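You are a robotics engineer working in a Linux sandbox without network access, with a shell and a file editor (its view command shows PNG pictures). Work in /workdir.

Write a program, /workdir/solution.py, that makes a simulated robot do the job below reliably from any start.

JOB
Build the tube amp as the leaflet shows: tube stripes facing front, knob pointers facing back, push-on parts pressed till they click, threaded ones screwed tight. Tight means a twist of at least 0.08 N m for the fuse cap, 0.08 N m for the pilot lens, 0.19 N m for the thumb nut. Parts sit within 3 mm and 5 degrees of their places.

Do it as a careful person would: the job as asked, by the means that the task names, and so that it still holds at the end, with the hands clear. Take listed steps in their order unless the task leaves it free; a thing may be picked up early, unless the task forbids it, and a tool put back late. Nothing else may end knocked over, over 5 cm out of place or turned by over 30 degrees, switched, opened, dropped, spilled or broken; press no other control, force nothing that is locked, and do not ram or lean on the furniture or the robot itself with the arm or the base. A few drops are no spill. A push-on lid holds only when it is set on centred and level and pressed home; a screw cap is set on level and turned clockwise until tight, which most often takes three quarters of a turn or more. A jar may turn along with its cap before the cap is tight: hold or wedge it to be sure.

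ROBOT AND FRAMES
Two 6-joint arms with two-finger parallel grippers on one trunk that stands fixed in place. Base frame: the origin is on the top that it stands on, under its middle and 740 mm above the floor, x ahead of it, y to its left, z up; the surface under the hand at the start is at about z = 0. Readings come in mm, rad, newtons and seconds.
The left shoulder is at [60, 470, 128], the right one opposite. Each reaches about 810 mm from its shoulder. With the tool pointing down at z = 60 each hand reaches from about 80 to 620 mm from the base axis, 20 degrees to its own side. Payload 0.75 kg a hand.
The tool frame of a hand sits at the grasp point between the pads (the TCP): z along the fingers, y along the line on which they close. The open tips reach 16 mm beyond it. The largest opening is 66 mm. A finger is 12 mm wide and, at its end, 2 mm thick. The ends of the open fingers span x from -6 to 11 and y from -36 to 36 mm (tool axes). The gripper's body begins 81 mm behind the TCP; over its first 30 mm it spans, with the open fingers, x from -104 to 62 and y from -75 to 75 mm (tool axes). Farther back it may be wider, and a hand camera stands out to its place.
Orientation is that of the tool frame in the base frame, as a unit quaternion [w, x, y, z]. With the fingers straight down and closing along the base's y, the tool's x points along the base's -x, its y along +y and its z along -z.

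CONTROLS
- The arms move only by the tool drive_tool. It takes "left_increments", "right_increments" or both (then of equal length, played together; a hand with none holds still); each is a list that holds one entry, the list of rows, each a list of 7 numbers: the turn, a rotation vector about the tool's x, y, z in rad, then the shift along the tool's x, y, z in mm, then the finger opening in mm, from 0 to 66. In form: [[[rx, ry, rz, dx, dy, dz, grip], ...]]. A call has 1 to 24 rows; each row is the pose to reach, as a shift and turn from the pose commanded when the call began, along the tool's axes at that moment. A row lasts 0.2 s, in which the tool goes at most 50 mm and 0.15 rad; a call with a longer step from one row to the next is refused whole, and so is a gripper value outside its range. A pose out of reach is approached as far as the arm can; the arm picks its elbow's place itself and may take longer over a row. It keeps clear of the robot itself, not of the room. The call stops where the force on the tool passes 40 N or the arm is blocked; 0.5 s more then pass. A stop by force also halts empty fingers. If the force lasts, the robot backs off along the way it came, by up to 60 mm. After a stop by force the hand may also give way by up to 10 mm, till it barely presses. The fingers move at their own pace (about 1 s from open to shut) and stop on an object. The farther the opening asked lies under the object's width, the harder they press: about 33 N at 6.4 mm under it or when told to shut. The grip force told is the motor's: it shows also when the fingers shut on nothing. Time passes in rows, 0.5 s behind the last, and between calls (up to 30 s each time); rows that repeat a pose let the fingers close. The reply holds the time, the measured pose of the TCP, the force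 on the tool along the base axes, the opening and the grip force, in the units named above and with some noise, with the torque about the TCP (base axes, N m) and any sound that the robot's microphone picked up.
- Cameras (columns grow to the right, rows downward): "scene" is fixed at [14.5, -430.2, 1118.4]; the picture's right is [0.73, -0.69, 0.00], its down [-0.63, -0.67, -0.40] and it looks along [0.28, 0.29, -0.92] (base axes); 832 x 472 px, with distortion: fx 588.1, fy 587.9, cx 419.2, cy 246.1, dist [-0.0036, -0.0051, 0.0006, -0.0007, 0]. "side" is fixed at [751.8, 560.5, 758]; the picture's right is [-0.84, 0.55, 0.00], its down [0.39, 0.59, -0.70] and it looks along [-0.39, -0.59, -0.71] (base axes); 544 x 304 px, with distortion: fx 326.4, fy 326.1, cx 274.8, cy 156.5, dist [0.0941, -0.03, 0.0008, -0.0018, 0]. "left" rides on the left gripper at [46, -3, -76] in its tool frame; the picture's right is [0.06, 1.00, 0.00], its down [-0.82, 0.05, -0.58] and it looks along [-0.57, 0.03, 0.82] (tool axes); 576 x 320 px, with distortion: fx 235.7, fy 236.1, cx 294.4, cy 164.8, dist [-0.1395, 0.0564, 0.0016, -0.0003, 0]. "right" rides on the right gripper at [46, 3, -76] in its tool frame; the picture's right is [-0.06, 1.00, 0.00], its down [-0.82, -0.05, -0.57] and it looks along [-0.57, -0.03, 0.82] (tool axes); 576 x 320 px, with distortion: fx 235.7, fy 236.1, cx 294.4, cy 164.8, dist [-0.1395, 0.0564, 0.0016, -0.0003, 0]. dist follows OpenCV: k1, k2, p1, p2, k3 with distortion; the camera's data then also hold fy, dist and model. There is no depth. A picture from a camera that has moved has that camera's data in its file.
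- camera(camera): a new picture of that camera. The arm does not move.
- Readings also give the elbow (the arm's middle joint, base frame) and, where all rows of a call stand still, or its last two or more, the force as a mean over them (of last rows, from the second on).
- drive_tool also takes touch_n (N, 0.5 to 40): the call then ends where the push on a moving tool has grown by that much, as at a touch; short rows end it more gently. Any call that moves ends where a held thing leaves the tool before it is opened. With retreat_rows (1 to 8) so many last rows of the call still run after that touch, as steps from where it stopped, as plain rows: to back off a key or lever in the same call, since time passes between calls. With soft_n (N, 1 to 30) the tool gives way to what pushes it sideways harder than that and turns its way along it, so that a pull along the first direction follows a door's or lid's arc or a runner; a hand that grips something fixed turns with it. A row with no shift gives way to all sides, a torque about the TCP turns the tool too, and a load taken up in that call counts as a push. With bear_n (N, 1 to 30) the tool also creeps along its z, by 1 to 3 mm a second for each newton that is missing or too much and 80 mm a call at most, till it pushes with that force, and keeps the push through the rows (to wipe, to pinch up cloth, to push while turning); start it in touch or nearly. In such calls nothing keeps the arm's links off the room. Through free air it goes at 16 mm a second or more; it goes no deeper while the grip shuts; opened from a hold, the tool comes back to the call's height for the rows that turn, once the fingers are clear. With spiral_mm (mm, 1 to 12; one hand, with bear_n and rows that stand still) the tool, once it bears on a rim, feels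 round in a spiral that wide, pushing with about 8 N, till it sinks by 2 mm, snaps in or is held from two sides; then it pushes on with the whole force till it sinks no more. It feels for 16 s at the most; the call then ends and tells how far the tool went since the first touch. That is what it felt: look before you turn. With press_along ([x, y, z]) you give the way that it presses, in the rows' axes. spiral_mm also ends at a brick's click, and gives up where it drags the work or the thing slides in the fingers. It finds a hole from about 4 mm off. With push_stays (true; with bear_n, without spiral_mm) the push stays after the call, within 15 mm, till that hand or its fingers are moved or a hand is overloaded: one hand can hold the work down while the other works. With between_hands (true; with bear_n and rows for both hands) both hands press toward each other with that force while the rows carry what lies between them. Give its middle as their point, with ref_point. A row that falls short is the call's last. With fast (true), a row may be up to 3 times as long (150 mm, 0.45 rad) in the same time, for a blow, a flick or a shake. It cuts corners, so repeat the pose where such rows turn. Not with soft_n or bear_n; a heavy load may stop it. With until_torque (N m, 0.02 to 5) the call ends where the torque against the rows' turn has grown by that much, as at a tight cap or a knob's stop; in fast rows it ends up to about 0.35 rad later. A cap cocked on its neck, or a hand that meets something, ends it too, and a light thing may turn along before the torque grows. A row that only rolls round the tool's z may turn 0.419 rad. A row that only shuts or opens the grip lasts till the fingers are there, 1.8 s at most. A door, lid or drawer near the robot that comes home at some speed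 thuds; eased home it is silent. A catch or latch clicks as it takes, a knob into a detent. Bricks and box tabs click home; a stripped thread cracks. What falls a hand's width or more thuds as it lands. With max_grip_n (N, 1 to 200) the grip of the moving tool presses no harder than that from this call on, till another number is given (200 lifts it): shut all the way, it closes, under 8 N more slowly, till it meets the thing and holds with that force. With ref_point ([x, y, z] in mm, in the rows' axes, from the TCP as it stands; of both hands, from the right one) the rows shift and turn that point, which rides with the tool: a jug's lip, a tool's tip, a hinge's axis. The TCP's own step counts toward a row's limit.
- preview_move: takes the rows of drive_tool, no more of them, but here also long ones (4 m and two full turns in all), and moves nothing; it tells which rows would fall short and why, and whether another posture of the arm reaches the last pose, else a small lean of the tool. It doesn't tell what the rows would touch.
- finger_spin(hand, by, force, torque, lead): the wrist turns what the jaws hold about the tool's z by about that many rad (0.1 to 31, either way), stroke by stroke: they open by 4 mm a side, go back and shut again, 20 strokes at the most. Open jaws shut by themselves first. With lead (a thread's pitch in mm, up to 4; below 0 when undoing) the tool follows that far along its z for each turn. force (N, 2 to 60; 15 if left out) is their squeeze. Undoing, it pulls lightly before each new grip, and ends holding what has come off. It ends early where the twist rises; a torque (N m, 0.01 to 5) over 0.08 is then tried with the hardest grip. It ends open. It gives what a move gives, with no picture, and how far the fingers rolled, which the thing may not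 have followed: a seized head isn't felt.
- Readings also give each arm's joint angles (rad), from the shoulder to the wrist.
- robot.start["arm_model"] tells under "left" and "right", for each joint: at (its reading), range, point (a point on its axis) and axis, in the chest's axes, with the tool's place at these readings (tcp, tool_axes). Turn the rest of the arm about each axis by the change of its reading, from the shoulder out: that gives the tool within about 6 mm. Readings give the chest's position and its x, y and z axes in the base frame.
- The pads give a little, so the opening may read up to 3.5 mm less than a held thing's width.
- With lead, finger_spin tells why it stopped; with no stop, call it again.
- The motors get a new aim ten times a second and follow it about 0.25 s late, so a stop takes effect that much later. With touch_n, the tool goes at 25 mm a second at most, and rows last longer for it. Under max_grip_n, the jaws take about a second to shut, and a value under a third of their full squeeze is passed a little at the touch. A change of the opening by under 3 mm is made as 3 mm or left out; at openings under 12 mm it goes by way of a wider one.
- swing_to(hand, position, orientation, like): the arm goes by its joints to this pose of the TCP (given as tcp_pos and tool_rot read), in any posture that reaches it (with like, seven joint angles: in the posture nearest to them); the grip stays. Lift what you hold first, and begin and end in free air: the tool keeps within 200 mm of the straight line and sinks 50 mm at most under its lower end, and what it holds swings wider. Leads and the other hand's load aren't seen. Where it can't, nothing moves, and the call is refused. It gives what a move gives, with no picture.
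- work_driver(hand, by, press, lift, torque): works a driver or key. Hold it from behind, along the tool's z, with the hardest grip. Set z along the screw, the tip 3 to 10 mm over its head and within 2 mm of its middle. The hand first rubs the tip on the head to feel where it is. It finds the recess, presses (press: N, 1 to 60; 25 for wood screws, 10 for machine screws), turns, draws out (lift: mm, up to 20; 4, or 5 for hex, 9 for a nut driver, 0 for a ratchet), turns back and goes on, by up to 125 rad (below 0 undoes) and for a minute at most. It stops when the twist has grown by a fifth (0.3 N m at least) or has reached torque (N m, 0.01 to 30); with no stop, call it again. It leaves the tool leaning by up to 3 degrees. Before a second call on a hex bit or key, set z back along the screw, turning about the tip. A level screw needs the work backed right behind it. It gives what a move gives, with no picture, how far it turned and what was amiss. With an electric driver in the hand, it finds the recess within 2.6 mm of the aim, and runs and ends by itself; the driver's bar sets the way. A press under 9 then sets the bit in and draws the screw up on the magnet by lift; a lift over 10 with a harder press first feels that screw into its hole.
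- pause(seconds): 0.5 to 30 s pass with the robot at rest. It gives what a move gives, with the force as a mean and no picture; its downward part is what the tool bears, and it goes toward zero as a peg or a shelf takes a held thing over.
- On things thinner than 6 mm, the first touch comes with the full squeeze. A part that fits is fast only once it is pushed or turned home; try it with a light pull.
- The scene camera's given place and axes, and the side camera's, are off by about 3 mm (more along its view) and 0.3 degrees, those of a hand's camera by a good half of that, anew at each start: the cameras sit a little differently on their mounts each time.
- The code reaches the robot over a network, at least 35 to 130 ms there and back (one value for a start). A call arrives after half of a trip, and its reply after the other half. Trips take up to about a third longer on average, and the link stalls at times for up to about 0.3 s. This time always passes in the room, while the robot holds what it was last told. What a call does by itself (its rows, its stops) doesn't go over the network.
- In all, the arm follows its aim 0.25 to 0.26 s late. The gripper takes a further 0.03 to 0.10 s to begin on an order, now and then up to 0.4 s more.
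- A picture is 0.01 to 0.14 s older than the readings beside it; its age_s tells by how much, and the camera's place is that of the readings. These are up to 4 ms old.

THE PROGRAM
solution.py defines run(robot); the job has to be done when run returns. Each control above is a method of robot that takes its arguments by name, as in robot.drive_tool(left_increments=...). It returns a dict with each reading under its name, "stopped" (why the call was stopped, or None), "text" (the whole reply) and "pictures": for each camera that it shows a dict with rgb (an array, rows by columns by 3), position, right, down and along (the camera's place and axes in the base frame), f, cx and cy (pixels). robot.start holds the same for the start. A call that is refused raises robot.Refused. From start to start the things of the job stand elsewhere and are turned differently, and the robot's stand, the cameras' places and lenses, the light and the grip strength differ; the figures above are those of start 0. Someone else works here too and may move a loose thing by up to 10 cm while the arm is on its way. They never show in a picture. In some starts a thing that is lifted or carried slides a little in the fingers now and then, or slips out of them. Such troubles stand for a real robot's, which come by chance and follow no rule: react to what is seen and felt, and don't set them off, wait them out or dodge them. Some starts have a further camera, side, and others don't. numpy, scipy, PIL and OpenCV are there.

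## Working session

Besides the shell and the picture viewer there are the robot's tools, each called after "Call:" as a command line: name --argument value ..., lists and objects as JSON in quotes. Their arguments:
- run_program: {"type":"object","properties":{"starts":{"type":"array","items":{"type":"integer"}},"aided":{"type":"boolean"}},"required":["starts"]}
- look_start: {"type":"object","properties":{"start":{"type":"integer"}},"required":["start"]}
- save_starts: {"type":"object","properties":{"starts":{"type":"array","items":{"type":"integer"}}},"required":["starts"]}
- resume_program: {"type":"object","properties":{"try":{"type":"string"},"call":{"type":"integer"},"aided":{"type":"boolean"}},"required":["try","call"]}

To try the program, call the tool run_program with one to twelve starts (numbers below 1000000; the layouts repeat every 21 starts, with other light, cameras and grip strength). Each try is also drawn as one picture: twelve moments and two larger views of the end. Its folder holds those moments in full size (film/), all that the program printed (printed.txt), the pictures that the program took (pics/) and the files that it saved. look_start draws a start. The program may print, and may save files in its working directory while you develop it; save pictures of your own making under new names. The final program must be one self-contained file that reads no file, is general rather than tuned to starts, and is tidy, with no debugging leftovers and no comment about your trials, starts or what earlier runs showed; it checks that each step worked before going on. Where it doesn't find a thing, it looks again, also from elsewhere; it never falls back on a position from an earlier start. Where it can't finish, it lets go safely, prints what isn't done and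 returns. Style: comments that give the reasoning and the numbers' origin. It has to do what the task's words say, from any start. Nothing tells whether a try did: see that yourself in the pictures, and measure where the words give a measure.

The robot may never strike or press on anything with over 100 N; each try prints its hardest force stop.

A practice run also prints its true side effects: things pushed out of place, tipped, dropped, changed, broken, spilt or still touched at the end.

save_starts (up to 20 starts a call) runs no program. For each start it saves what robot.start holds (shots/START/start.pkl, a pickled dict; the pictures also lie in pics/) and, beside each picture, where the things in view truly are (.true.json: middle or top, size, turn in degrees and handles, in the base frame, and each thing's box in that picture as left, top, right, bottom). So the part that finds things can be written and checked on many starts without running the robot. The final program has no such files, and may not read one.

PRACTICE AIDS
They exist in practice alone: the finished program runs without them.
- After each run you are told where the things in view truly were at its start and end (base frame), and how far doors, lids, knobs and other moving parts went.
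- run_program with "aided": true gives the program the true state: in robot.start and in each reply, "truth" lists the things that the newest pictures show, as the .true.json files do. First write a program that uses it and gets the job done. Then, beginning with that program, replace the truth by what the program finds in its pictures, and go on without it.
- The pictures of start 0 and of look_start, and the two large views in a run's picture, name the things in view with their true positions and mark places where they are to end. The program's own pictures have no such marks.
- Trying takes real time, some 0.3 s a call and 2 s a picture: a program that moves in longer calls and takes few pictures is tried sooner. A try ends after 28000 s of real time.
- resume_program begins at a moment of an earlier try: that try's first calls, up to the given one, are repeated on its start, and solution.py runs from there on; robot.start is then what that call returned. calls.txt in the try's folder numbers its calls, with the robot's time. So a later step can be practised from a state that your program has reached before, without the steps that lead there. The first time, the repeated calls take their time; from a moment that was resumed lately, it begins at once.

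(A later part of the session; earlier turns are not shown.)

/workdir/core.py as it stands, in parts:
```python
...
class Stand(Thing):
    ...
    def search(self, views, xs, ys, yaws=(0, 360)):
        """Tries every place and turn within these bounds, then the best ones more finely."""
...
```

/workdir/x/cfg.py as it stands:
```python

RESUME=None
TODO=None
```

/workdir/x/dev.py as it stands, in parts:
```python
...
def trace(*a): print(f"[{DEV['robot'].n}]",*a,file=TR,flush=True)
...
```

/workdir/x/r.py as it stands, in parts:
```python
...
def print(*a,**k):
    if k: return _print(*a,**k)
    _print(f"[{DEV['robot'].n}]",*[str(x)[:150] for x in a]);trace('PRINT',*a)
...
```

```bash
cd /workdir && cat src/e_things.py; cat go.sh; cat build.py
```

```text
# ------------------------------------------------------------------------------------------------
# Things: finding them in pictures and keeping track of them
# ------------------------------------------------------------------------------------------------

MODEL_ERROR = spread(0.3, 0.15)  # edges are never quite where a model has them
SIZE_ERROR = 0.015  # blur makes dark things look smaller and light ones larger, and so misleads on their distance


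def grid(xs, ys, step):
    """Rows and columns of points on the table."""
    return np.stack(np.meshgrid(np.arange(xs[0], xs[1] + 1e-6, step), np.arange(ys[0], ys[1] + 1e-6, step), [0.0]), -1)[:, :, 0]


class Thing:
    """Something rigid, with its pose and the covariance of that pose's twist."""

    def __init__(self, shape, body, frame=None, doubt=None):
        self.shape, self.body, self.frame, self.doubt = shape, body, frame, doubt

    def solids(self):
        return [] if self.frame is None else [solid.moved(self.frame) for solid in self.body]

    def refine(self, view, solids, view_doubt=None):
        """A Kalman update from one picture. Gives the share of the thing's marks that were hit, or None if it isn't in view."""
        lever = carried(place_of(self.frame) - view.eye)
        outer = lever @ (view.doubt if view_doubt is None else view_doubt) @ lever.T + MODEL_ERROR
        sight = np.r_[0, 0, 0, place_of(self.frame) - view.eye]
        outer += np.outer(sight, sight) * SIZE_ERROR ** 2
        prior = 2 * (self.doubt + outer)
        found = fit(view, self.shape, self.frame, prior, solids)
        if found is not None and found.share >= 0.5:
            twist, noise = found.alone(self.frame, prior)
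            gain = self.doubt @ inv(self.doubt + noise + outer)
            self.frame, self.doubt = nudged(self.frame, gain @ twist), (np.eye(6) - gain) @ self.doubt
        return found and found.share


class Stand(Thing):
    """The chassis, a board or the leaflet: it stands flat on the table and may slide when it is pushed."""

    def search(self, views, xs, ys, yaws=(0, 360)):
        """Tries every place and turn within these bounds, then the best ones more finely."""
        def best(places, yaws, blur):
            results = []
            for yaw in yaws:
                scores = evidence(views, self.shape, pose(places) @ turn(Z, yaw), np.ones((len(views), len(places))), blur)
                results.append((scores.max(), yaw, places[scores.argmax()]))
            return sorted(results, key=lambda result: -result[0])

        rough, near = best(grid(xs, ys, 8).reshape(-1, 3), rad(np.arange(*yaws, 4)), 2.0), grid((-8, 8), (-8, 8), 2).reshape(-1, 3)
        score, yaw, place = max((best(place + near, yaw + rad(np.arange(-3, 3.1)), 1.0)[0] for _, yaw, place in rough[:8]),
                                key=lambda result: result[0])
        self.frame, self.doubt = pose(place) @ turn(Z, yaw), spread((0.1, 0.1, 1.5), (6, 6, 0.4))
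        return score


@dataclass(eq=False)
class Kind:
    name: str
    count: int
    board: int  # on which of the two it is laid out
    core: float  # the height of a point deep in the part ...
    paint: str  # ... that shows this paint from every side
    sections: tuple  # its bulk as cylinders: z from, z to, radius
    rests: tuple  # the angles of its axis from the vertical at which it can lie
    grips: tuple  # where along it the fingers may take it
    width: float  # between the fingers
    clutter: float = 0.96  # the most that rings, shadows and glints score as this part in close pictures
    twin: str = ""  # what it may be taken for from afar

    def __post_init__(self):
        self.shape = SHAPES[self.name]
        self.round = isinstance(self.shape, Turned)
        self.body = [cylinder(0, 0, (low, high), radius) for low, high, radius in self.sections] if self.round else [GUARD_BODY]
        self.height = self.sections[-1][1]
        self.marked = self.round and self.shape.mark is not None
        self.size = max(self.core, self.height - self.core, self.sections[-1][2])
        # Spheres that fill it: rows of x, y, z and radius.
        if self.round:
            rows = []
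            for low, high, radius in self.sections:
                small = min(radius, (high - low) / 2)
                around = np.unique((ring(0, 0, 0, radius - small, count=8)[:, :2]).round(3), axis=0)
                rows += [(*at, z, small) for z in np.linspace(low + small, high - small, int((high - low - 1) / small)) for at in around]
            self.spheres = np.array(rows)
        else:
            self.spheres = np.array([(x, y, 4, 4) for x in np.linspace(-114, 114, 20) for y in (-19, 0, 19)])
        # The tool's poses on it, by grip and by spin about its axis. A grip is a place on the part, a lean of the
        # hand about the line on which the fingers close, and a depth between the fingers.
        places = [h * Z for h in self.grips] if self.round else [(x, 0, 4) for x in self.grips]
        ways = list(itertools.product(places, range(-150, 151, 15)))
        if self.round and self.height < 40:  # where a small part stands on its head, the tips must stay off the table
            ways += itertools.product([(self.height - 11) * Z], range(135, 226, 15))
        grips = np.array([pose(place) @ turn(Y, rad(lean)) @ HAND_DOWN @ shift(-PAD, 0, -depth) for place, lean in ways for depth in (5, 10)])
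        self.opening, self.spins = self.width + 10, 36 if self.round else 2
        hand = hand_spheres(self.opening)
        grips = grips[clearance(self.body, apply(grips, hand[:, :3]), hand[:, 3]) > 2.5]
        self.grasps = self.spun(np.arange(self.spins)) @ grips[:, None]

    def spun(self, steps):
        return turn(Z, steps * 2 * np.pi / self.spins)

    def fits_among(self, solids, frames, slack):
        """Whether a part in these poses is clear of the solids."""
        return clearance(solids, apply(frames, self.spheres[:, :3]), self.spheres[:, 3]) > -slack

    def apart_from(self, solids, frames):
        """Those of the solids that a part in none of these poses stands in or over."""
        return [solid for solid in solids if all(self.fits_among([solid], frame, 3) for frame in frames)]

    def rest_height(self, pitch):
        """How high the core is when the part rests on a flat top at this angle."""
        return max((self.core - z) * np.cos(pitch) + radius * np.sin(pitch) for low, high, radius in self.sections for z in (low, high))


# In the order of the search: what is told apart most easily comes first and then stands in the way of mistakes.
ANY_WAY = (0, 60, 90, 120, 150, 180)
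KINDS = {kind.name: kind for kind in (
    Kind("shield", 3, 0, 31, "red", ((0, 62, 14.8),), (0, 90, 180), (50, 40, 30), 28.6),
    Kind("capacitor", 2, 0, 38, "blue", ((0, 76, 14),), (0, 90, 180), (64, 52, 38), 28),
    Kind("thumb nut", 2, 1, 9, "brass", ((0, 4, 7), (4, 14, 12.8)), (0, 90, 180), (9, 11), 25.6),
    Kind("guard", 1, 1, 8, "grey", ((0, 8, 118),), (0,), (-50, -25, 0, 25, 50), 46),
    Kind("rectifier", 1, 0, 56, "dark", ((0, 14, 9), (14, 34, 16), (34, 85, 14.4)), (0, 90), (62, 52, 44), 28.8),
    Kind("power tube", 2, 0, 60, "dark", ((0, 14, 9), (14, 34, 16), (34, 93, 14.4)), (0, 90), (70, 58, 44), 28.8),
    Kind("small tube", 3, 0, 46, "grey", ((0, 7, 6), (7, 55, 10.5)), (0, 90), (38, 30), 21),
    Kind("knob", 3, 1, 11, "grey", ((0, 18, 11.5),), (0, 95, 180), (9, 12), 21.4, clutter=1.2),
    Kind("pilot lens", 1, 1, 15, "green", ((0, 7, 6), (7, 18, 11.7), (18, 24.6, 5)), ANY_WAY, (12.5,), 23.4, twin="fuse cap"),
    Kind("fuse cap", 1, 1, 28, "grey", ((0, 21.3, 3), (21.3, 35, 12.1)), ANY_WAY[1:], (28,), 24.2, twin="pilot lens"),
)}


class Part(Thing):
    def __init__(self, kind, frame):
        super().__init__(kind.shape, kind.body, frame, spread(4, 2))
        self.kind = kind
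        self.sure = False  # whether close pictures have shown that it is of this kind
        self.hold = None  # its pose in the tool's frame while it is held
        self.seat = None  # where it has been set in on the chassis
        self.way_back = None  # the move that puts it where it was taken from

    @property
    def core(self):
        return place_of(self.frame) + self.kind.core * axis_of(self.frame)

    @property
    def oriented(self):
        """Whether its turn about its axis is known, as far as that matters."""
        return not self.kind.marked or isinstance(self.shape, Marked)

    @property
    def load(self):
        """Its spheres in the axes of the tool that holds it."""
        return np.c_[apply(self.hold, self.kind.spheres[:, :3]), self.kind.spheres[:, 3]]

    def taken_for(self, kind):
        """A part of another kind in its place."""
        return Part(kind, self.frame @ shift(z=self.kind.core - kind.core))

    def straighten(self):
        """What stands or lies nearly straight does so exactly: the table tells that better than the pictures."""
        axis = axis_of(self.frame)
        for rest in (Z, -Z, unit(axis * [1, 1, 0])):
            if angle_between(axis, rest) < rad(4):
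                self.frame = aligned(self.frame @ shift(z=self.kind.core), rest) @ shift(z=-self.kind.core)

    def move(self, frame):
        turned = np.kron(np.eye(2), frame[:3, :3] @ self.frame[:3, :3].T)
        self.frame, self.doubt = frame, turned @ self.doubt @ turned.T

    def loosen(self, degrees, mm, frame=None):
        """Allows for a turn and a shift that no picture has shown yet: about the core, or along the axes of a frame."""
        frame = pose(self.core) if frame is None else frame
        lever = carried(place_of(self.frame - frame)) @ np.kron(np.eye(2), frame[:3, :3])
        self.doubt = self.doubt + lever @ spread(degrees, mm) @ lever.T

    def find_mark(self, views, solids):
        """Turns the pose about the part's axis till the stripe or pointer meets the pictures'. Gives how well it does, up to 1."""
        shape = self.kind.shape
        frames = self.frame @ turn(Z, rad(np.arange(0, 360, 2)))
        total, count = 0, 0.3
        for view in views:
            uv, across = view.normals(shape.mark, inv(frames) @ view.frame)
            seen = shape.shows_mark(apply(inv(frames), [view.eye])[:, 0]) & view.sees(apply(frames, shape.mark[:, :3]), solids).all(1)
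            # Both of its edges must be there, for one alone may be a highlight's.
            total += seen * view.agreement(view.slopes(0.8), uv, across, shape.mark[:, 6]).reshape(len(frames), 2, -1).mean(2).min(1)
            count += seen
        best = np.argmax(total / count)
        if (total / count)[best] > 0.35:  # true marks reach 0.6 to 0.8
            self.frame, self.shape = frames[best], Marked(shape)
            self.doubt[:3, :3] += np.outer(axis_of(self.frame), axis_of(self.frame)) * rad(3) ** 2
        return (total / count)[best]


@dataclass(eq=False)
class Seat:
    """Where a part is to go: a socket of the chassis, a ring of a board, or just a place on the table."""
    kind: Kind
    stand: Stand
    spot: np.ndarray  # the part's pose in the stand's frame once it is home
    rims: tuple = ()  # how high above home it is where it has to get past an edge, from the top down
    play: float = 0.0  # how high it stays till it is pressed or screwed home
    torque: float = 0.0  # in N m, if it is screwed in
    part: Part = None
    fast: bool = False

    @property
    def depth(self):
        return max(self.rims, default=0)

    @property
    def filled(self):
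        return self.part is not None and self.part.seat is self

    @property
    def frame(self):
        return self.spot if self.stand is None else self.stand.frame @ self.spot

    def holds(self, part):
        """Whether the part stands in it, if only loosely."""
        x, y, z = place_of(inv(self.frame) @ part.frame)
        return np.hypot(x, y) < 6 and z < self.depth + 4 and axis_of(part.frame)[2] > 0.85


def chassis_seats(chassis):
    """The leaflet's steps 2 to 9, in its order. Heights are those of the part's lower end: at home, and at each edge that it must get past."""
    rows = [("fuse cap", [FUSE_AT], 57.7, [FUSE_TOP], 4, 0.08),
            ("pilot lens", [LENS_AT], 59, [LENS_TOP], 4, 0.08),
            ("knob", KNOBS_AT, 59, [SHAFT_TOP], 1, 0),
            ("small tube", SMALL_AT, 58.5, [SMALL_TOP], 1, 0),
            ("shield", SMALL_AT, 56, [110, SMALL_TOP], 2, 0),
            ("capacitor", CLAMPS_AT, 56, [CLAMP_TOP], 1, 0),
            ("power tube", OCTALS_AT[:2], 57, [OCTAL_TOP], 1, 0),
            ("rectifier", OCTALS_AT[2:], 57, [OCTAL_TOP], 1, 0),
            ("guard", [(0, 0)], POST_TOP, [STUD_TOP], 0, 0),
            ("thumb nut", POSTS_AT, 168, [STUD_TOP], 4, 0.19)]
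    return [Seat(KINDS[name], chassis, shift(*at, home), tuple(np.subtract(rims, home)), play, torque)
            for name, places, home, rims, play, torque in rows for at in places]


def evidence(views, shape, frames, weights, blur):
    """The likeness over all views. A view counts by its weight; what few views show counts less."""
    total, count = np.zeros(len(frames)), np.full(len(frames), 0.3)
    for view, weight in zip(views, weights):
        some = weight > 0
        if some.any():
            score, share = likeness(view, shape, frames[some], blur)
            total[some] += weight[some] * share * score
            count[some] += weight[some] * share
    return total / count


def view_weights(views, points, solids):
    """How much each view tells about each point: nothing if it is hidden or far, and less from beyond 300 mm."""
    big, weights = [solid for solid in solids if solid.half.min() > 12], []
    for view in views:
        weight = np.minimum(300 / norm(points - view.eye, axis=-1), 1) ** 2
        weight[weight < 0.45] = 0
        weight[weight > 0] *= view.sees(points[weight > 0], big)
        weights.append(weight)
    return np.array(weights)


def promising(kind, views, cores, weights):
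    """How promising each place for a core is: all views should show its paint there, among edges of every direction."""
    total = 0
    for view, weight in zip(views, weights):
        slopes, scale = view.slopes(1.3).astype(np.float32), min(0.5 * kind.size, 12) * view.focal[0] / 300
        xx, xy, yy = (cv2.GaussianBlur(slopes[..., i] * slopes[..., j], (0, 0), scale) for i, j in ((0, 0), (0, 1), (1, 1)))
        corner = np.sqrt(np.maximum(xx + yy - (kind.size < 30) * np.hypot(xx - yy, 2 * xy), 0))  # a long part's edges are parallel
        painted = cv2.GaussianBlur((view.paints >> PAINTS.index(kind.paint) & 1).astype(np.float32), (0, 0), 2)
        total = total + weight * view.lookup(corner * (0.15 + painted ** 2), view.project(cores))
    return total / (weights.sum(0) + 0.5)


def seek(kind, views, places, weights, solids, guesses, random):
    """Seeks parts of a kind that rest on a grid of places, clear of the solids, or near one of the guessed poses.
    The weights are those of view_weights for the places. Gives scores and poses, the best first."""
    to_origin = shift(z=-kind.core)
    heights = np.array([kind.rest_height(pitch) for pitch in rad(kind.rests)])
    starts = [(frame @ inv(to_origin), view_weights(views, apply(frame, [kind.core * Z]), solids)[:, 0]) for frame in guesses]
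    for pitch, height, promise in zip(rad(kind.rests), heights, promising(kind, views, places + heights[:, None, None, None] * Z, weights[:, None])):
        cores = places + height * Z
        promise[promise > 0] *= clearance(solids, cores[promise > 0][:, None], 0) > 3
        promise *= promise >= 0.6 * cv2.dilate(promise, np.ones((9, 9)))  # so that one bold thing can't take all tries
        best = np.unravel_index(np.argsort(-promise, None)[:min(int(6000 / kind.size), np.count_nonzero(promise))], promise.shape)
        turns = 1 if kind.round and np.sin(pitch) < 0.01 else int(kind.size)
        frames = (pose(cores[best][:, None]) @ turn(Z, np.arange(turns) * 2 * np.pi / turns) @ turn(Y, pitch)).reshape(-1, 4, 4)
        tried = np.repeat(weights[:, best[0], best[1]], turns, 1)
        scores = evidence(views, kind.shape, frames @ to_origin, tried, 2.0)
        left = kind.fits_among(solids, frames @ to_origin, 6 if kind.round else 30)
        for _ in range(4 + 3 * kind.count):
            if left.any():
                i = np.flatnonzero(left)[scores[left].argmax()]
                starts.append((frames[i], tried[:, i]))
                left &= (norm(place_of(frames) - place_of(frames[i]), axis=1) > 12) | (axis_of(frames) @ axis_of(frames[i]) < 0)
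    if not starts:
        return []

    # Each start climbs by random steps that get smaller.
    frames, weights = (np.array(column) for column in zip(*starts))
    for step, blur in ((2.0, 2.0), (2.0, 2.0), (1.5, 2.0), (1.5, 1.3), (1.0, 1.3), (0.7, 1.0), (0.4, 1.0)):
        twists = random.normal(0, step * np.r_[np.array([0.7, 0.7, 1]) / kind.size, 1, 1, 0.7], (len(frames), 40, 6))
        # Along its length a long part looks much the same, the guard even from stripe to stripe.
        twists[:, 20:, 3:] += frames[:, None, :3, 2 * kind.round] * random.normal(0, step * kind.size / 12, (len(frames), 20, 1))
        twists[:, 0] = 0
        tried = nudged(frames[:, None], twists)
        scores = evidence(views, kind.shape, tried.reshape(-1, 4, 4) @ to_origin, np.repeat(weights.T, 40, 1), blur).reshape(-1, 40)
        scores -= ~kind.fits_among(solids, tried @ to_origin, 4)
        frames, scores = tried[np.arange(len(frames)), scores.argmax(1)], scores.max(1)
    return [(scores[i], frames[i] @ to_origin) for i in np.argsort(-scores)]


#!/bin/bash
# go.sh "RESUME" "TODO" [extra]
printf "\nRESUME=$1\nTODO=$2\n" > x/cfg.py; python3 build.py x/dev.py x/cfg.py x/r.py $3
import sys,glob,re
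def core():
    return ''.join(open(f).read() for f in sorted(glob.glob('/workdir/src/*.py')))
if __name__=='__main__':
    s=core()
    open('/workdir/core.py','w').write(s)
    for extra in sys.argv[1:]: s+='\n'+open(extra).read()
    open('/workdir/solution.py','w').write(s.rstrip()+'\n')
    compile(s,'solution.py','exec'); print(len(s.splitlines()),'lines')
```

```bash
cd /workdir && cat x/dev.py; cat x/r.py; cat ed.py; cat t61.py
```

```text
# ---- development wrapper: logs pictures, calls and state
import pickle,time,sys,os,json,traceback,builtins
np.set_printoptions(precision=1,suppress=True,linewidth=220)
LOG=[];MOT=[];SNAP=[];TR=open('trace.txt','w') if __name__!='core' else sys.stdout;DEV={}
TNAMES={'tube shield':'shield','filter capacitor':'capacitor','power tube':'power tube','rectifier tube':'rectifier','small tube':'small tube','amp knob':'knob','tube guard':'guard'}
def trace(*a): print(f"[{DEV['robot'].n}]",*a,file=TR,flush=True)
def things(r):
    t=r.get('truth');return t if isinstance(t,list) or t is None else t['things']
def extra(r):
    L=[l for l in r['text'].split('\n') if not l.startswith(('left_','right_','time','chest','truth','stops so')) and 'joints allow' not in l]
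    return ' | '.join(l[:300].split('; the commanded')[0] for l in L if l.strip())
def stack(): return '>'.join(f.name for f in traceback.extract_stack() if f.filename==stack.__code__.co_filename and f.name not in('stack','call','run','wrapped','drive','follow','glide','<lambda>','run0','<module>','logged_look'))
class Logged:
    def __init__(s,robot): s.r=robot;s.start=robot.start;s.n=0;s.last=robot.start;s.truth=things(robot.start);DEV['robot']=s
    def __getattr__(s,name):
        f=getattr(s.r,name)
        if name=='Refused': return f
        def call(**kw):
            r=f(**kw);s.n+=1;s.truth=things(r) or s.truth
            if name!='camera':
                s.last=r;h='left' if 'left_increments' in kw else 'right';o={k:(np.round(v,2).tolist() if isinstance(v,list) else v) for k,v in kw.items() if 'increments' not in k}
                a=DEV['cell'].arms[h=='right'] if 'cell' in DEV else None;rows=kw.get(h+'_increments',[[]])[0]
                q=r[h+'_tool_rot'];MOT.append(dict(n=s.n,h=h,rows=rows,o=o,name=name,r={k:r[k] for k in r if k.startswith(h) or k in('stopped','time')},tag=stack(),text=extra(r)))
                q=r[h+'_tool_rot'];R=Rotation.from_quat([*q[1:],q[0]]).as_matrix();T=a.tool_at(solve_joints(a.shoulder,pose(r[h+'_tcp_pos'],R))) if a else np.eye(4)
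                if a and a.__dict__.get('errors') is not None and DEV['cell'].chassis.frame is not None: T=inv(DEV['cell'].chassis.frame)@T
                trace('   ',h[0],'>'.join(stack().split('>')[-2:]),len(rows),o or '',f"t{r['time']:.0f} p{place_of(T)} w{r[h+'_width']} F{np.array(r[h+'_ft_force'])} Tz{np.dot(r[h+'_wrist_torque'],R[:,2]):.2f}/{r[h+'_wrist_torque'][2]:.2f}",extra(r))
            return r
        return call
def state(c):
    j=DEV.get('job');S=j.seats if j else []
    return dict(call=DEV['robot'].n,arms=[{k:np.copy(getattr(a,k)) for k in('errors','doubt','friction','opening','command')} for a in c.arms],
      stands=[(s.frame,s.doubt) for s in(c.chassis,*c.boards,c.leaflet)],unseen=bool(c.unseen),mistakes=[(k.name,p) for k,p in c.mistakes],fast=[s.fast for s in S],
      parts=[dict(kind=p.kind.name,frame=p.frame,doubt=p.doubt.copy(),hold=p.hold,seat=S.index(p.seat) if p.seat else None,marked=isinstance(p.shape,Marked),sure=p.sure) for p in c.parts])
def restore(j,st):
    c=j.cell
    for a,d in zip(c.arms,st['arms']):
        for k in('errors','doubt','friction','opening'): v=d[k];setattr(a,k,v if v.ndim else float(v))
        a.command=a.joints+a.friction-SAG
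    for s,(f,d) in zip((c.chassis,*c.boards,c.leaflet),st['stands']): s.frame,s.doubt=f,d
    c.parts=[];c.unseen=[]
    for s,f in zip(j.seats,st.get('fast',[])): s.fast=f
    for d in st['parts']:
        p=Part(KINDS[d['kind']],d['frame']);p.doubt=d['doubt'];p.sure=d.get('sure',d['seat'] is not None);c.parts.append(p)
        if d['marked']: p.shape=Marked(p.kind.shape)
        if d['seat'] is not None: p.seat=j.seats[d['seat']];p.seat.part=p
    c.mistakes=[(KINDS[k],p) for k,p in st.get('mistakes',[])]
def begin(robot,resume=None):
    """resume=(try folder, call): the state saved at that call"""
    robot=Logged(robot)
    if resume:
        now=robot.start;robot.start=pickle.load(open(f"/workdir/shots/{int(resume[0].split('start')[1])%21}/start.pkl",'rb'))
        d=pickle.load(open(f'/workdir/runs/{resume[0]}/log.pkl','rb'));robot.start=dict(robot.start,**d['start']);robot.n=resume[1]
    j=Job(robot)
    if resume:
        r=robot.pause(seconds=0.5)
        for a in j.cell.arms: a.note(r)
        restore(j,[s for s in d['log']+d['snap'] if s['call']==resume[1]][-1]);SNAP.extend(s for s in d['snap'] if s['call']<=resume[1])
    return j
def snap(j): SNAP.append(state(j.cell));dump()
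_jinit=Job.__init__
def _j(j,robot): _jinit(j,robot);DEV['job']=j
Job.__init__=_j
def where(p,s):
    f=inv(s.frame)@p.frame;return f"rel{place_of(f)} tilt{np.degrees(angle_between(axis_of(f),Z)):.1f} yaw{np.degrees(yaw_of(f)):.0f}"
def wrap_method(cls,name,after):
    f=getattr(cls,name)
    def wrapped(self,*a,**k):
        try: r=f(self,*a,**k)
        except Trouble as e: trace(name.upper(),'TROUBLE',e);raise
        try: trace(name.upper(),after(self,r,*a,**k))
        except Exception as e: trace('devbug',repr(e))
        return r
    setattr(cls,name,wrapped)
def tilt_of(T): return round(np.degrees(angle_between(axis_of(T),-Z)))
wrap_method(Cell,'inspect',lambda c,r,p:f"{'' if r else 'TROUBLE the '}{describe(p)} {truth_of(p)}")
wrap_method(Cell,'examine',lambda c,r,p,v:f"{p.kind.name} v{len(v)} {[round(100*x) for x in r]}")
wrap_method(Planner,'plan',lambda s,m,p,seat:f"{p.kind.name} {m.arm.side} cost {m.cost:.1f} tilt {tilt_of(p.frame@m.grasp)}/{tilt_of(m.seat.frame@m.spin@m.grasp)} at {apply(m.grasp,[[PAD,0,7.5]])[0]} to {'seat' if m.seat is seat else place_of(m.seat.frame)} stroke {m.stroke:.1f}")
wrap_method(Planner,'plan_stroke',lambda s,m,p:f"{m.arm.side} cost {m.cost:.1f} tilt {tilt_of(m.grasp)} stroke {m.stroke:.1f}")
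wrap_method(Fitter,'sight',lambda s,r,p,v,*a:f"{r} {getattr(p,'share',0) or 0:.2f} moved {getattr(p,'moved',0)} {where(p,p.seat) if p.seat else ''} {truth_of(p)}")
_refine=Thing.refine
def _r(t,*a,**k):
    f=t.frame;t.share=_refine(t,*a,**k);d=twist_between(f,t.frame);t.moved=np.r_[np.degrees(d[:3]),d[3:]];return t.share
Thing.refine=_r
_look=Cell.look
def logged_look(c,arm):
    v=_look(c,arm);LOG.append(dict(state(c),side=arm.side,frame=v.frame,vdoubt=v.doubt,joints=v.joints,tracked=v.tracked,width=arm.width,tool=arm.tool,tag=stack(),truth=DEV['robot'].truth))
    trace('  look',arm.side[0],'tracked' if v.tracked else '');return v
Cell.look=logged_look
_init=Cell.__init__
def _i(c,robot): _init(c,robot);DEV['cell']=c
Cell.__init__=_i
def truth_of(p,frame=None):
    c=DEV['cell'];T=DEV['robot'].truth
    if not T: return ''
    DEV['tc']=tc=([t for t in T if t['name']=='amp chassis'] or [DEV.get('tc')])[0]
    if tc is None: return ''
    g=c.chassis.frame@inv(shift(*tc['centre'][:2])@turn(Z,rad(tc['yaw']))@shift(0,1));f=inv(g)@(p.frame if frame is None else frame)
    mid=apply(f,[[0,0,p.kind.height/2]])[0];ts=sorted([t for t in T if TNAMES.get(t['name'])==p.kind.name],key=lambda t:norm(mid-t['centre']))
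    if not ts or norm(mid-ts[0]['centre'])>60: return ''
    t=ts[0];return f"TRUE-est {t['centre']-mid} tilt {t['tilt']}/{np.degrees(angle_between(axis_of(f),Z)):.0f}"+(f" yaw {np.degrees(wrap(rad(t['yaw'])-yaw_of(f))):.0f}" if p.kind.marked or not p.kind.round else '')
def describe(p): return f"{p.kind.name}@{p.core.round()} ax{(axis_of(p.frame)*100).round()}"
def dump(): pickle.dump(dict(log=LOG,mot=MOT,snap=SNAP,start={k:x if k!='pictures' else {n:{a:b for a,b in p.items() if a!='rgb'} for n,p in x.items()} for k,x in DEV['robot'].start.items()}),open('log.pkl','wb'))
def held(arm):
    p=arm.part;f=arm.tool@p.hold;return f
def rel(f,s): f=inv(s.frame)@f;return f"rel{place_of(f)} tilt{np.degrees(angle_between(axis_of(f),Z)):.1f} yaw{np.degrees(yaw_of(f)):.0f}"
wrap_method(Fitter,'set_in',lambda s,r,p,m:rel(held(m.arm),m.seat))
wrap_method(Fitter,'press',lambda s,r,a,*k:f"{r} "+(rel(held(a),a.part.seat) if a.part else ''))
wrap_method(Fitter,'stroke',lambda s,r,a,p,*k:f"{r} "+rel(held(a),p.seat))
wrap_method(Planner,'plan_push',lambda s,r,p:f"{describe(p)} {r[0].side} tilt {tilt_of(r[1])} at {place_of(r[1])} push {r[2]}")
wrap_method(Planner,'plan_press',lambda s,r,p,o:f"{r[0].side} tilt {tilt_of(r[1])}")
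_fill=Job.fill
def _f(j,s):
    i=j.seats.index(s);trace('SEAT',i,s.kind.name)
    try: _fill(j,s)
    except Trouble as e: trace('FILL TROUBLE',e);raise
    DONE.append(f"{i}@{DEV['robot'].n}");snap(j)
Job.fill=_f;DONE=[]
_print=print
def print(*a,**k):
    if k: return _print(*a,**k)
    _print(f"[{DEV['robot'].n}]",*[str(x)[:150] for x in a]);trace('PRINT',*a)
wrap_method(Job,'check_seated',lambda j,r,s,a:f"{r and round(r,1)} {where(s.part,s)} {truth_of(s.part)}")
wrap_method(Cell,'find_parts',lambda c,r,*a:'missing '+str([k.name for k in KINDS.values() if c.missing(k)])+' '+' '.join(describe(p) for p in r if len(r)<4 or p.kind.count==1))
def run(robot):
    j=begin(robot,RESUME);c=j.cell;t0=time.process_time();w0=time.time()
    try:
        if not RESUME: j.persist(c.get_to_know,j.empty_hands);snap(j);DONE.append(f"known@{DEV['robot'].n}")
        for i in TODO or range(19):
            s=j.seats[i]
            if not s.fast and not j.persist(lambda:j.fill(s),lambda:j.recover(s)) and not s.filled: raise Trouble('seat %d'%i)
            j.empty_hands()
    except Trouble as e: print('GAVE UP',e)
    except Exception as e: _print('CRASH',repr(e),[(f.name,f.lineno) for f in traceback.extract_tb(e.__traceback__)][-4:])
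    try: j.withdraw()
    except Exception as e: _print('withdraw',repr(e))
    dump();_print(DONE[-1:],len(DONE),f'cpu {time.process_time()-t0:.0f} wall {time.time()-w0:.0f}');trace('DONE',*DONE)
import os;os.chdir('/workdir')
def sub(f,a,b,n=1):
    s=open(f).read();assert s.count(a)>=1,(f,a);open(f,'w').write(s.replace(a,b) if n==0 else s.replace(a,b,n))
def between(f,a,b,new):
    s=open(f).read();i=s.index(a);j=s.index(b,i) if b else len(s);open(f,'w').write(s[:i]+new+s[j:])
from dv import *
import re
seen=[]
for f in sorted(glob.glob('runs/03*/log.pkl')):
    d=pickle.load(open(f,'rb'))
    for m in d.get('mot',[]):
        if 'out of reach' in m['text']:
            h=m['h'];T=readpose(m['r'],h);sh=np.array([60,470*(1 if h=='left' else -1),128.]);q=solve_joints(sh,T);row=re.search(r'row (\d+) \(',m['text'])
            if any(norm(q-s)<.05 for s in seen): continue
            seen.append(q);S=hand_spheres(m['r'][h+'_width']);P=apply(T,S[:,:3]);r=np.hypot(*(P-sh)[:,:2].T)-S[:,3];i=r.argmin()
            print(f[5:-8],m['n'],h[0],m['tag'].split('>')[-1][:8],f"row{row.group(1)}/{len(m['rows'])}",place_of(T).round(),'q',q,'near',r[i].round(),'z',P[i,2].round(),S[i,:3].round(),'body' if 'body' in m['text'] else 'posture',re.search(r'short by ([\d.]+)',m['text']).group(1))
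```

```bash
cd /workdir && cat tr.sh sm.sh; grep -n "SET_IN" runs/03[23]_start*/trace.txt | awk '{print $1,$3,$4,$5,$6,$7,$8,$9}' | sed 's/runs\///; s/\/trace.txt:[0-9]*://' | head -150 | column -c 220
```

```text
#!/bin/bash
# tr.sh run from to  : trace lines between calls
awk -v a=$2 -v b=$3 '{n=substr($1,2)+0; if(n>=a&&n<=b)print}' runs/$1/trace.txt | sed 's/ \+/ /g; s/\[ /[/g; s/stopped in row/STOP/; s/(right hand)//; s/(left hand)//; s/(the readings are from after the stop)//' | cut -c1-${4:-190}
#!/bin/bash
# sm.sh run pattern [width]
grep -E "$2" runs/$1/trace.txt | sed 's/ \+/ /g; s/\[ /[/g; s/stopped in row/STOP/; s/(right hand)//; s/(left hand)//; s/(the readings are from after the stop)//; s/{.bear_n[^}]*}//; s/the \(left\|right\) tool went since the first touch/went/; s/{.until_torque.: /{/; s/{.max_grip_n.: /{g/' | cut -c1-${3:-170}bash: column: command not found
```

```bash
cd /workdir && grep -n "SHAFT_TOP\|FUSE_TOP\|LENS_TOP\|SMALL_TOP\|CLAMP_TOP\|OCTAL_TOP\|STUD_TOP\|POST_TOP" src/d_shapes.py | head; grep -n "SEAT [234] " runs/033_start10/trace.txt
```

```text
110:FUSE_TOP, LENS_TOP, SHAFT_TOP, SMALL_TOP, CLAMP_TOP, OCTAL_TOP = 79.0, 66.0, 70.0, 64.5, 68.0, 71.0
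111:POST_TOP, STUD_TOP = 160.0, 180.0
114:    [ring(*at, OCTAL_TOP - 0.55, 17.8, 0, 40) for at in OCTALS_AT]
115:    + [ring(*at, SMALL_TOP, 12.1, -1) for at in SMALL_AT] + [ring(*at, SMALL_TOP - 1, 6.2, 1, 20) for at in SMALL_AT]
116:    + [ring(*at, CLAMP_TOP, 15.7, 1, 36) for at in CLAMPS_AT]
117:    + [ring(*FUSE_AT, FUSE_TOP, 8.9, 0, 20), ring(*LENS_AT, LENS_TOP - 0.4, 10, 0, 20), ring(*LENS_AT, LENS_TOP, 7.5, 0, 20),
122:    + [(x + 8.9 * np.cos(a), y + 8.9 * np.sin(a), OCTAL_TOP) for x, y in OCTALS_AT for a in rad(np.arange(-22.5, 203, 45))])
127:    + [cylinder(*at, (PLATE, POST_TOP), 7) for at in POSTS_AT] + [cylinder(*at, (POST_TOP, STUD_TOP), 3) for at in POSTS_AT]
128:    + [cylinder(*at, (PLATE, OCTAL_TOP), 18) for at in OCTALS_AT] + [cylinder(*at, (PLATE, SMALL_TOP), 12) for at in SMALL_AT]
129:    + [cylinder(*at, (PLATE, CLAMP_TOP), 18) for at in CLAMPS_AT] + [cylinder(*at, (PLATE, SHAFT_TOP), 3) for at in KNOBS_AT]
327:[278] SEAT 2 knob
380:[319] SEAT 3 knob
419:[347] SEAT 4 knob
```

```bash
cd /workdir && ./tr.sh 033_start10 292 318 200
```

```text
[292] look r tracked
[292] SIGHT True 0.95 moved [-0. -0.1 -0. -0.1 -0.1 -0.2] TRUE-est [0.3 -1.2 1.3] tilt 1/0 yaw -1
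[293] r set_in>settle 2 t692 p[33.1 -71.4 97.2] w20.5 F[0.6 1.3 -2.6] Tz0.06/-0.06 
[294] r set_in>settle 2 t693 p[33. -69.7 97.3] w20.5 F[4.3 4. -0.5] Tz-0.06/0.06 
[295] r set_in>move_to 7 t695 p[34.7 -68.2 92. ] w20.5 F[3. 3.4 14. ] Tz-0.03/0.03 
[296] r bring>set_in 3 t696 p[34.6 -68.2 92.1] w20.5 F[-4.8 -4.2 3.9] Tz0.06/-0.06 
[297] r set_in>feel_for_hole 2 {'bear_n': 8, 'spiral_mm': 2, 'press_along': [0.01, 0.01, 1.0]} t714 p[35. -68.5 91.6] w20.6 F[-6.1 -6.2 13.7] Tz0.07/-0.07 the right tool went since the first touch: [0
[298] r set_in>move_to 4 t715 p[36.6 -67. 91.2] w20.6 F[-1.3 1. 26.5] Tz0.07/-0.08 
[299] r bring>set_in 6 t717 p[36.3 -66.8 87.7] w19.8 F[2. 2.2 34.2] Tz0.03/-0.03 
[300] r set_in>feel_for_hole 2 {'bear_n': 8, 'spiral_mm': 2, 'press_along': [0.02, 0.02, 1.0]} t734 p[36.3 -67.2 87.2] w19.7 F[-3.8 -8.1 6.8] Tz-0.03/0.03 the right tool went since the first touch: [0
[301] r set_in>relax 1 t734 p[35. -65.9 87.3] w19.7 F[-5.1 -6.4 0.1] Tz0.02/-0.02 
[302] r set_in>move_to 3 t735 p[35. -63.7 95.1] w19.7 F[-2.2 -3.6 -5.5] Tz-0.02/0.02 
[303] r set_in>settle 2 t736 p[32.7 -67.8 92.5] w19.7 F[6.9 10.7 0.9] Tz0.02/-0.02 
[304] r set_in>settle 2 t737 p[34. -70.9 96.3] w19.7 F[7.8 10.5 0.9] Tz0.01/-0.01 
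[305] look r tracked
[305] SIGHT True 0.94 moved [-0.1 -0.2 2. -0.7 0.7 1. ] TRUE-est [0.9 -2.5 5.1] tilt 1/0 yaw 4
[306] r set_in>settle 2 t738 p[33.5 -71.1 97.9] w19.7 F[-4.3 -5.2 -3.7] Tz-0.03/0.03 
[307] r set_in>settle 2 t740 p[35.3 -70.8 97.9] w19.7 F[-5.2 -6.1 0. ] Tz0.05/-0.05 
[308] r set_in>settle 2 t740 p[35.2 -70.7 95. ] w19.7 F[-2. -2.6 1. ] Tz-0.06/0.06 
[309] r set_in>move_to 6 t742 p[33.5 -69.8 89.2] w19.7 F[2.4 1.4 3.4] Tz-0.05/0.05 
[310] r set_in>move_to 4 t744 p[33.9 -70.7 82.4] w19.7 F[0.7 2. 3.4] Tz0.05/-0.05 
[311] r bring>set_in 3 t745 p[33.9 -70.9 77.5] w19.7 F[-4. -5.3 2.3] Tz-0.02/0.02 
[311] SET_IN rel[-0.6 -0.2 -4.2] tilt0.4 yaw-0
[312] r push_on>press 4 t746 p[33.7 -71. 77.6] w19.7 F[-2.3 -3.1 -0.7] Tz-0.03/0.03 
[313] r push_on>press 5 t748 p[33.7 -70.9 77.3] w19.7 F[-2.9 -3.9 5.5] Tz0.00/0.00 
[314] r push_on>press 5 t749 p[33.7 -70.8 77.1] w19.6 F[-2.5 -2.4 13.4] Tz0.01/-0.01 
[315] r push_on>press 4 t750 p[33.6 -70.6 76.3] w19.6 F[4.7 10.4 28.4] Tz0.04/-0.04 heard: snap
[316] r press>relax 4 t752 p[33.8 -70.6 76.4] w19.6 F[-3.1 -2.5 -1.5] Tz-0.06/0.06 
[316] PRESS True rel[-0.8 0.1 -5.3] tilt0.5 yaw0
[317] r open_and_rise>set_fingers 1 t753 p[33.8 -70.6 76.4] w31.6 F[-2.9 -3.2 -1.7] Tz0.01/-0.01 
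[318] r open_and_rise>move_to 4 t754 p[33.9 -71.1 98.4] w31.6 F[-0.7 -0.2 -5.9] Tz-0.03/0.03 
```

```bash
cd /workdir && cat > t62.py <<'E'
# per set_in: sequence of calls and the part's place relative to the seat by the readings
import re,glob,sys,numpy as np
for f in sorted(glob.glob('runs/%s/trace.txt'%sys.argv[1])):
    L=open(f).read().split('\n');seq=[];kind=''
    for l in L:
        if ' SEAT ' in l: kind=l.split('SEAT')[1]
        m=re.search(r'[lr] (\S*set_in\S*) (\d+) (.*?)t\d+ p\[(.*?)\] w(\S+) F\[(.*?)\]',l)
        if m: seq.append((m.group(1).split('>')[-1][:4]+('*' if 'spiral' in m.group(3) else ''),np.array(m.group(4).split(),float),np.array(m.group(6).split(),float)[2]))
        if 'SET_IN' in l:
            if seq and re.search(sys.argv[2],kind):
                e=seq[-1][1];r=re.search(r'rel\[(.*?)\]',l);rel=np.array(r.group(1).split(),float) if r else np.zeros(3)
                print(f[9:-10],kind[:9],' '.join(f"{t}{np.hypot(*(p-e+rel)[:2]):.1f}/{(p-e+rel)[2]:.1f}" for t,p,F in seq[-7:] if (p-e+rel)[2]<90),l.split(']')[-1][:16])
            seq=[]
E
python3 t62.py "033_start*" knob
```

```text
start10  2 knob sett0.5/14.6 sett1.1/16.2 sett0.8/16.2 sett0.7/13.3 move1.3/7.5 move0.6/0.7 set_0.6/-4.2  tilt0.4 yaw-0
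start10  3 knob trav2.2/23.1 sett1.2/14.2 move0.7/8.1 move0.6/0.6 set_0.6/0.6  tilt0.3 yaw-0
start10  4 knob sett1.3/11.7 sett0.3/14.9 move0.6/8.8 set_0.6/8.8 move0.6/8.8 set_0.6/8.4 feel*0.9/-0.2  tilt0.9 yaw0
start2  2 knob trav1.6/23.7 sett0.6/13.2 move0.6/8.0 move0.9/1.0 set_1.0/0.9  tilt0.2 yaw0
start2  3 knob sett2.3/13.2 sett0.9/12.6 sett1.3/14.6 sett0.4/14.0 move1.0/8.0 move0.7/0.9 set_0.9/0.2  tilt0.2 yaw0
start2  4 knob trav0.4/23.4 sett0.9/13.2 sett1.3/12.5 move0.3/7.5 move0.5/1.3 set_0.8/0.3  tilt0.3 yaw0
start5  2 knob sett0.2/13.4 sett0.7/12.1 sett0.7/14.6 move0.4/9.6 set_0.4/9.5 feel*0.8/0.4 set_0.9/0.5  tilt0.1 yaw-0
start5  3 knob trav1.9/18.2 sett0.8/10.7 sett0.5/13.1 move0.9/9.9 set_0.7/9.9 feel*1.1/-0.7 set_0.9/-0.7  tilt0.2 yaw0
start5  4 knob trav1.1/20.9 sett0.8/13.2 move1.3/5.5 move0.8/3.2 set_0.8/-0.5  tilt0.2 yaw0
start9  2 knob trav2.3/20.7 sett0.2/5.9 sett0.4/13.2 move0.7/8.7 set_0.4/7.9 move0.4/0.7 set_0.6/0.7  tilt0.1 yaw-0
start9  3 knob trav3.1/23.8 sett0.9/13.4 sett0.3/12.4 move1.7/9.0 set_1.0/8.7 move0.9/2.1 set_0.8/0.0  tilt0.3 yaw0
start9  4 knob sett1.3/10.0 sett2.1/10.8 sett0.5/14.5 move1.0/9.3 set_0.3/4.4 move1.1/2.6 set_0.4/0.2  tilt0.1 yaw0
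```

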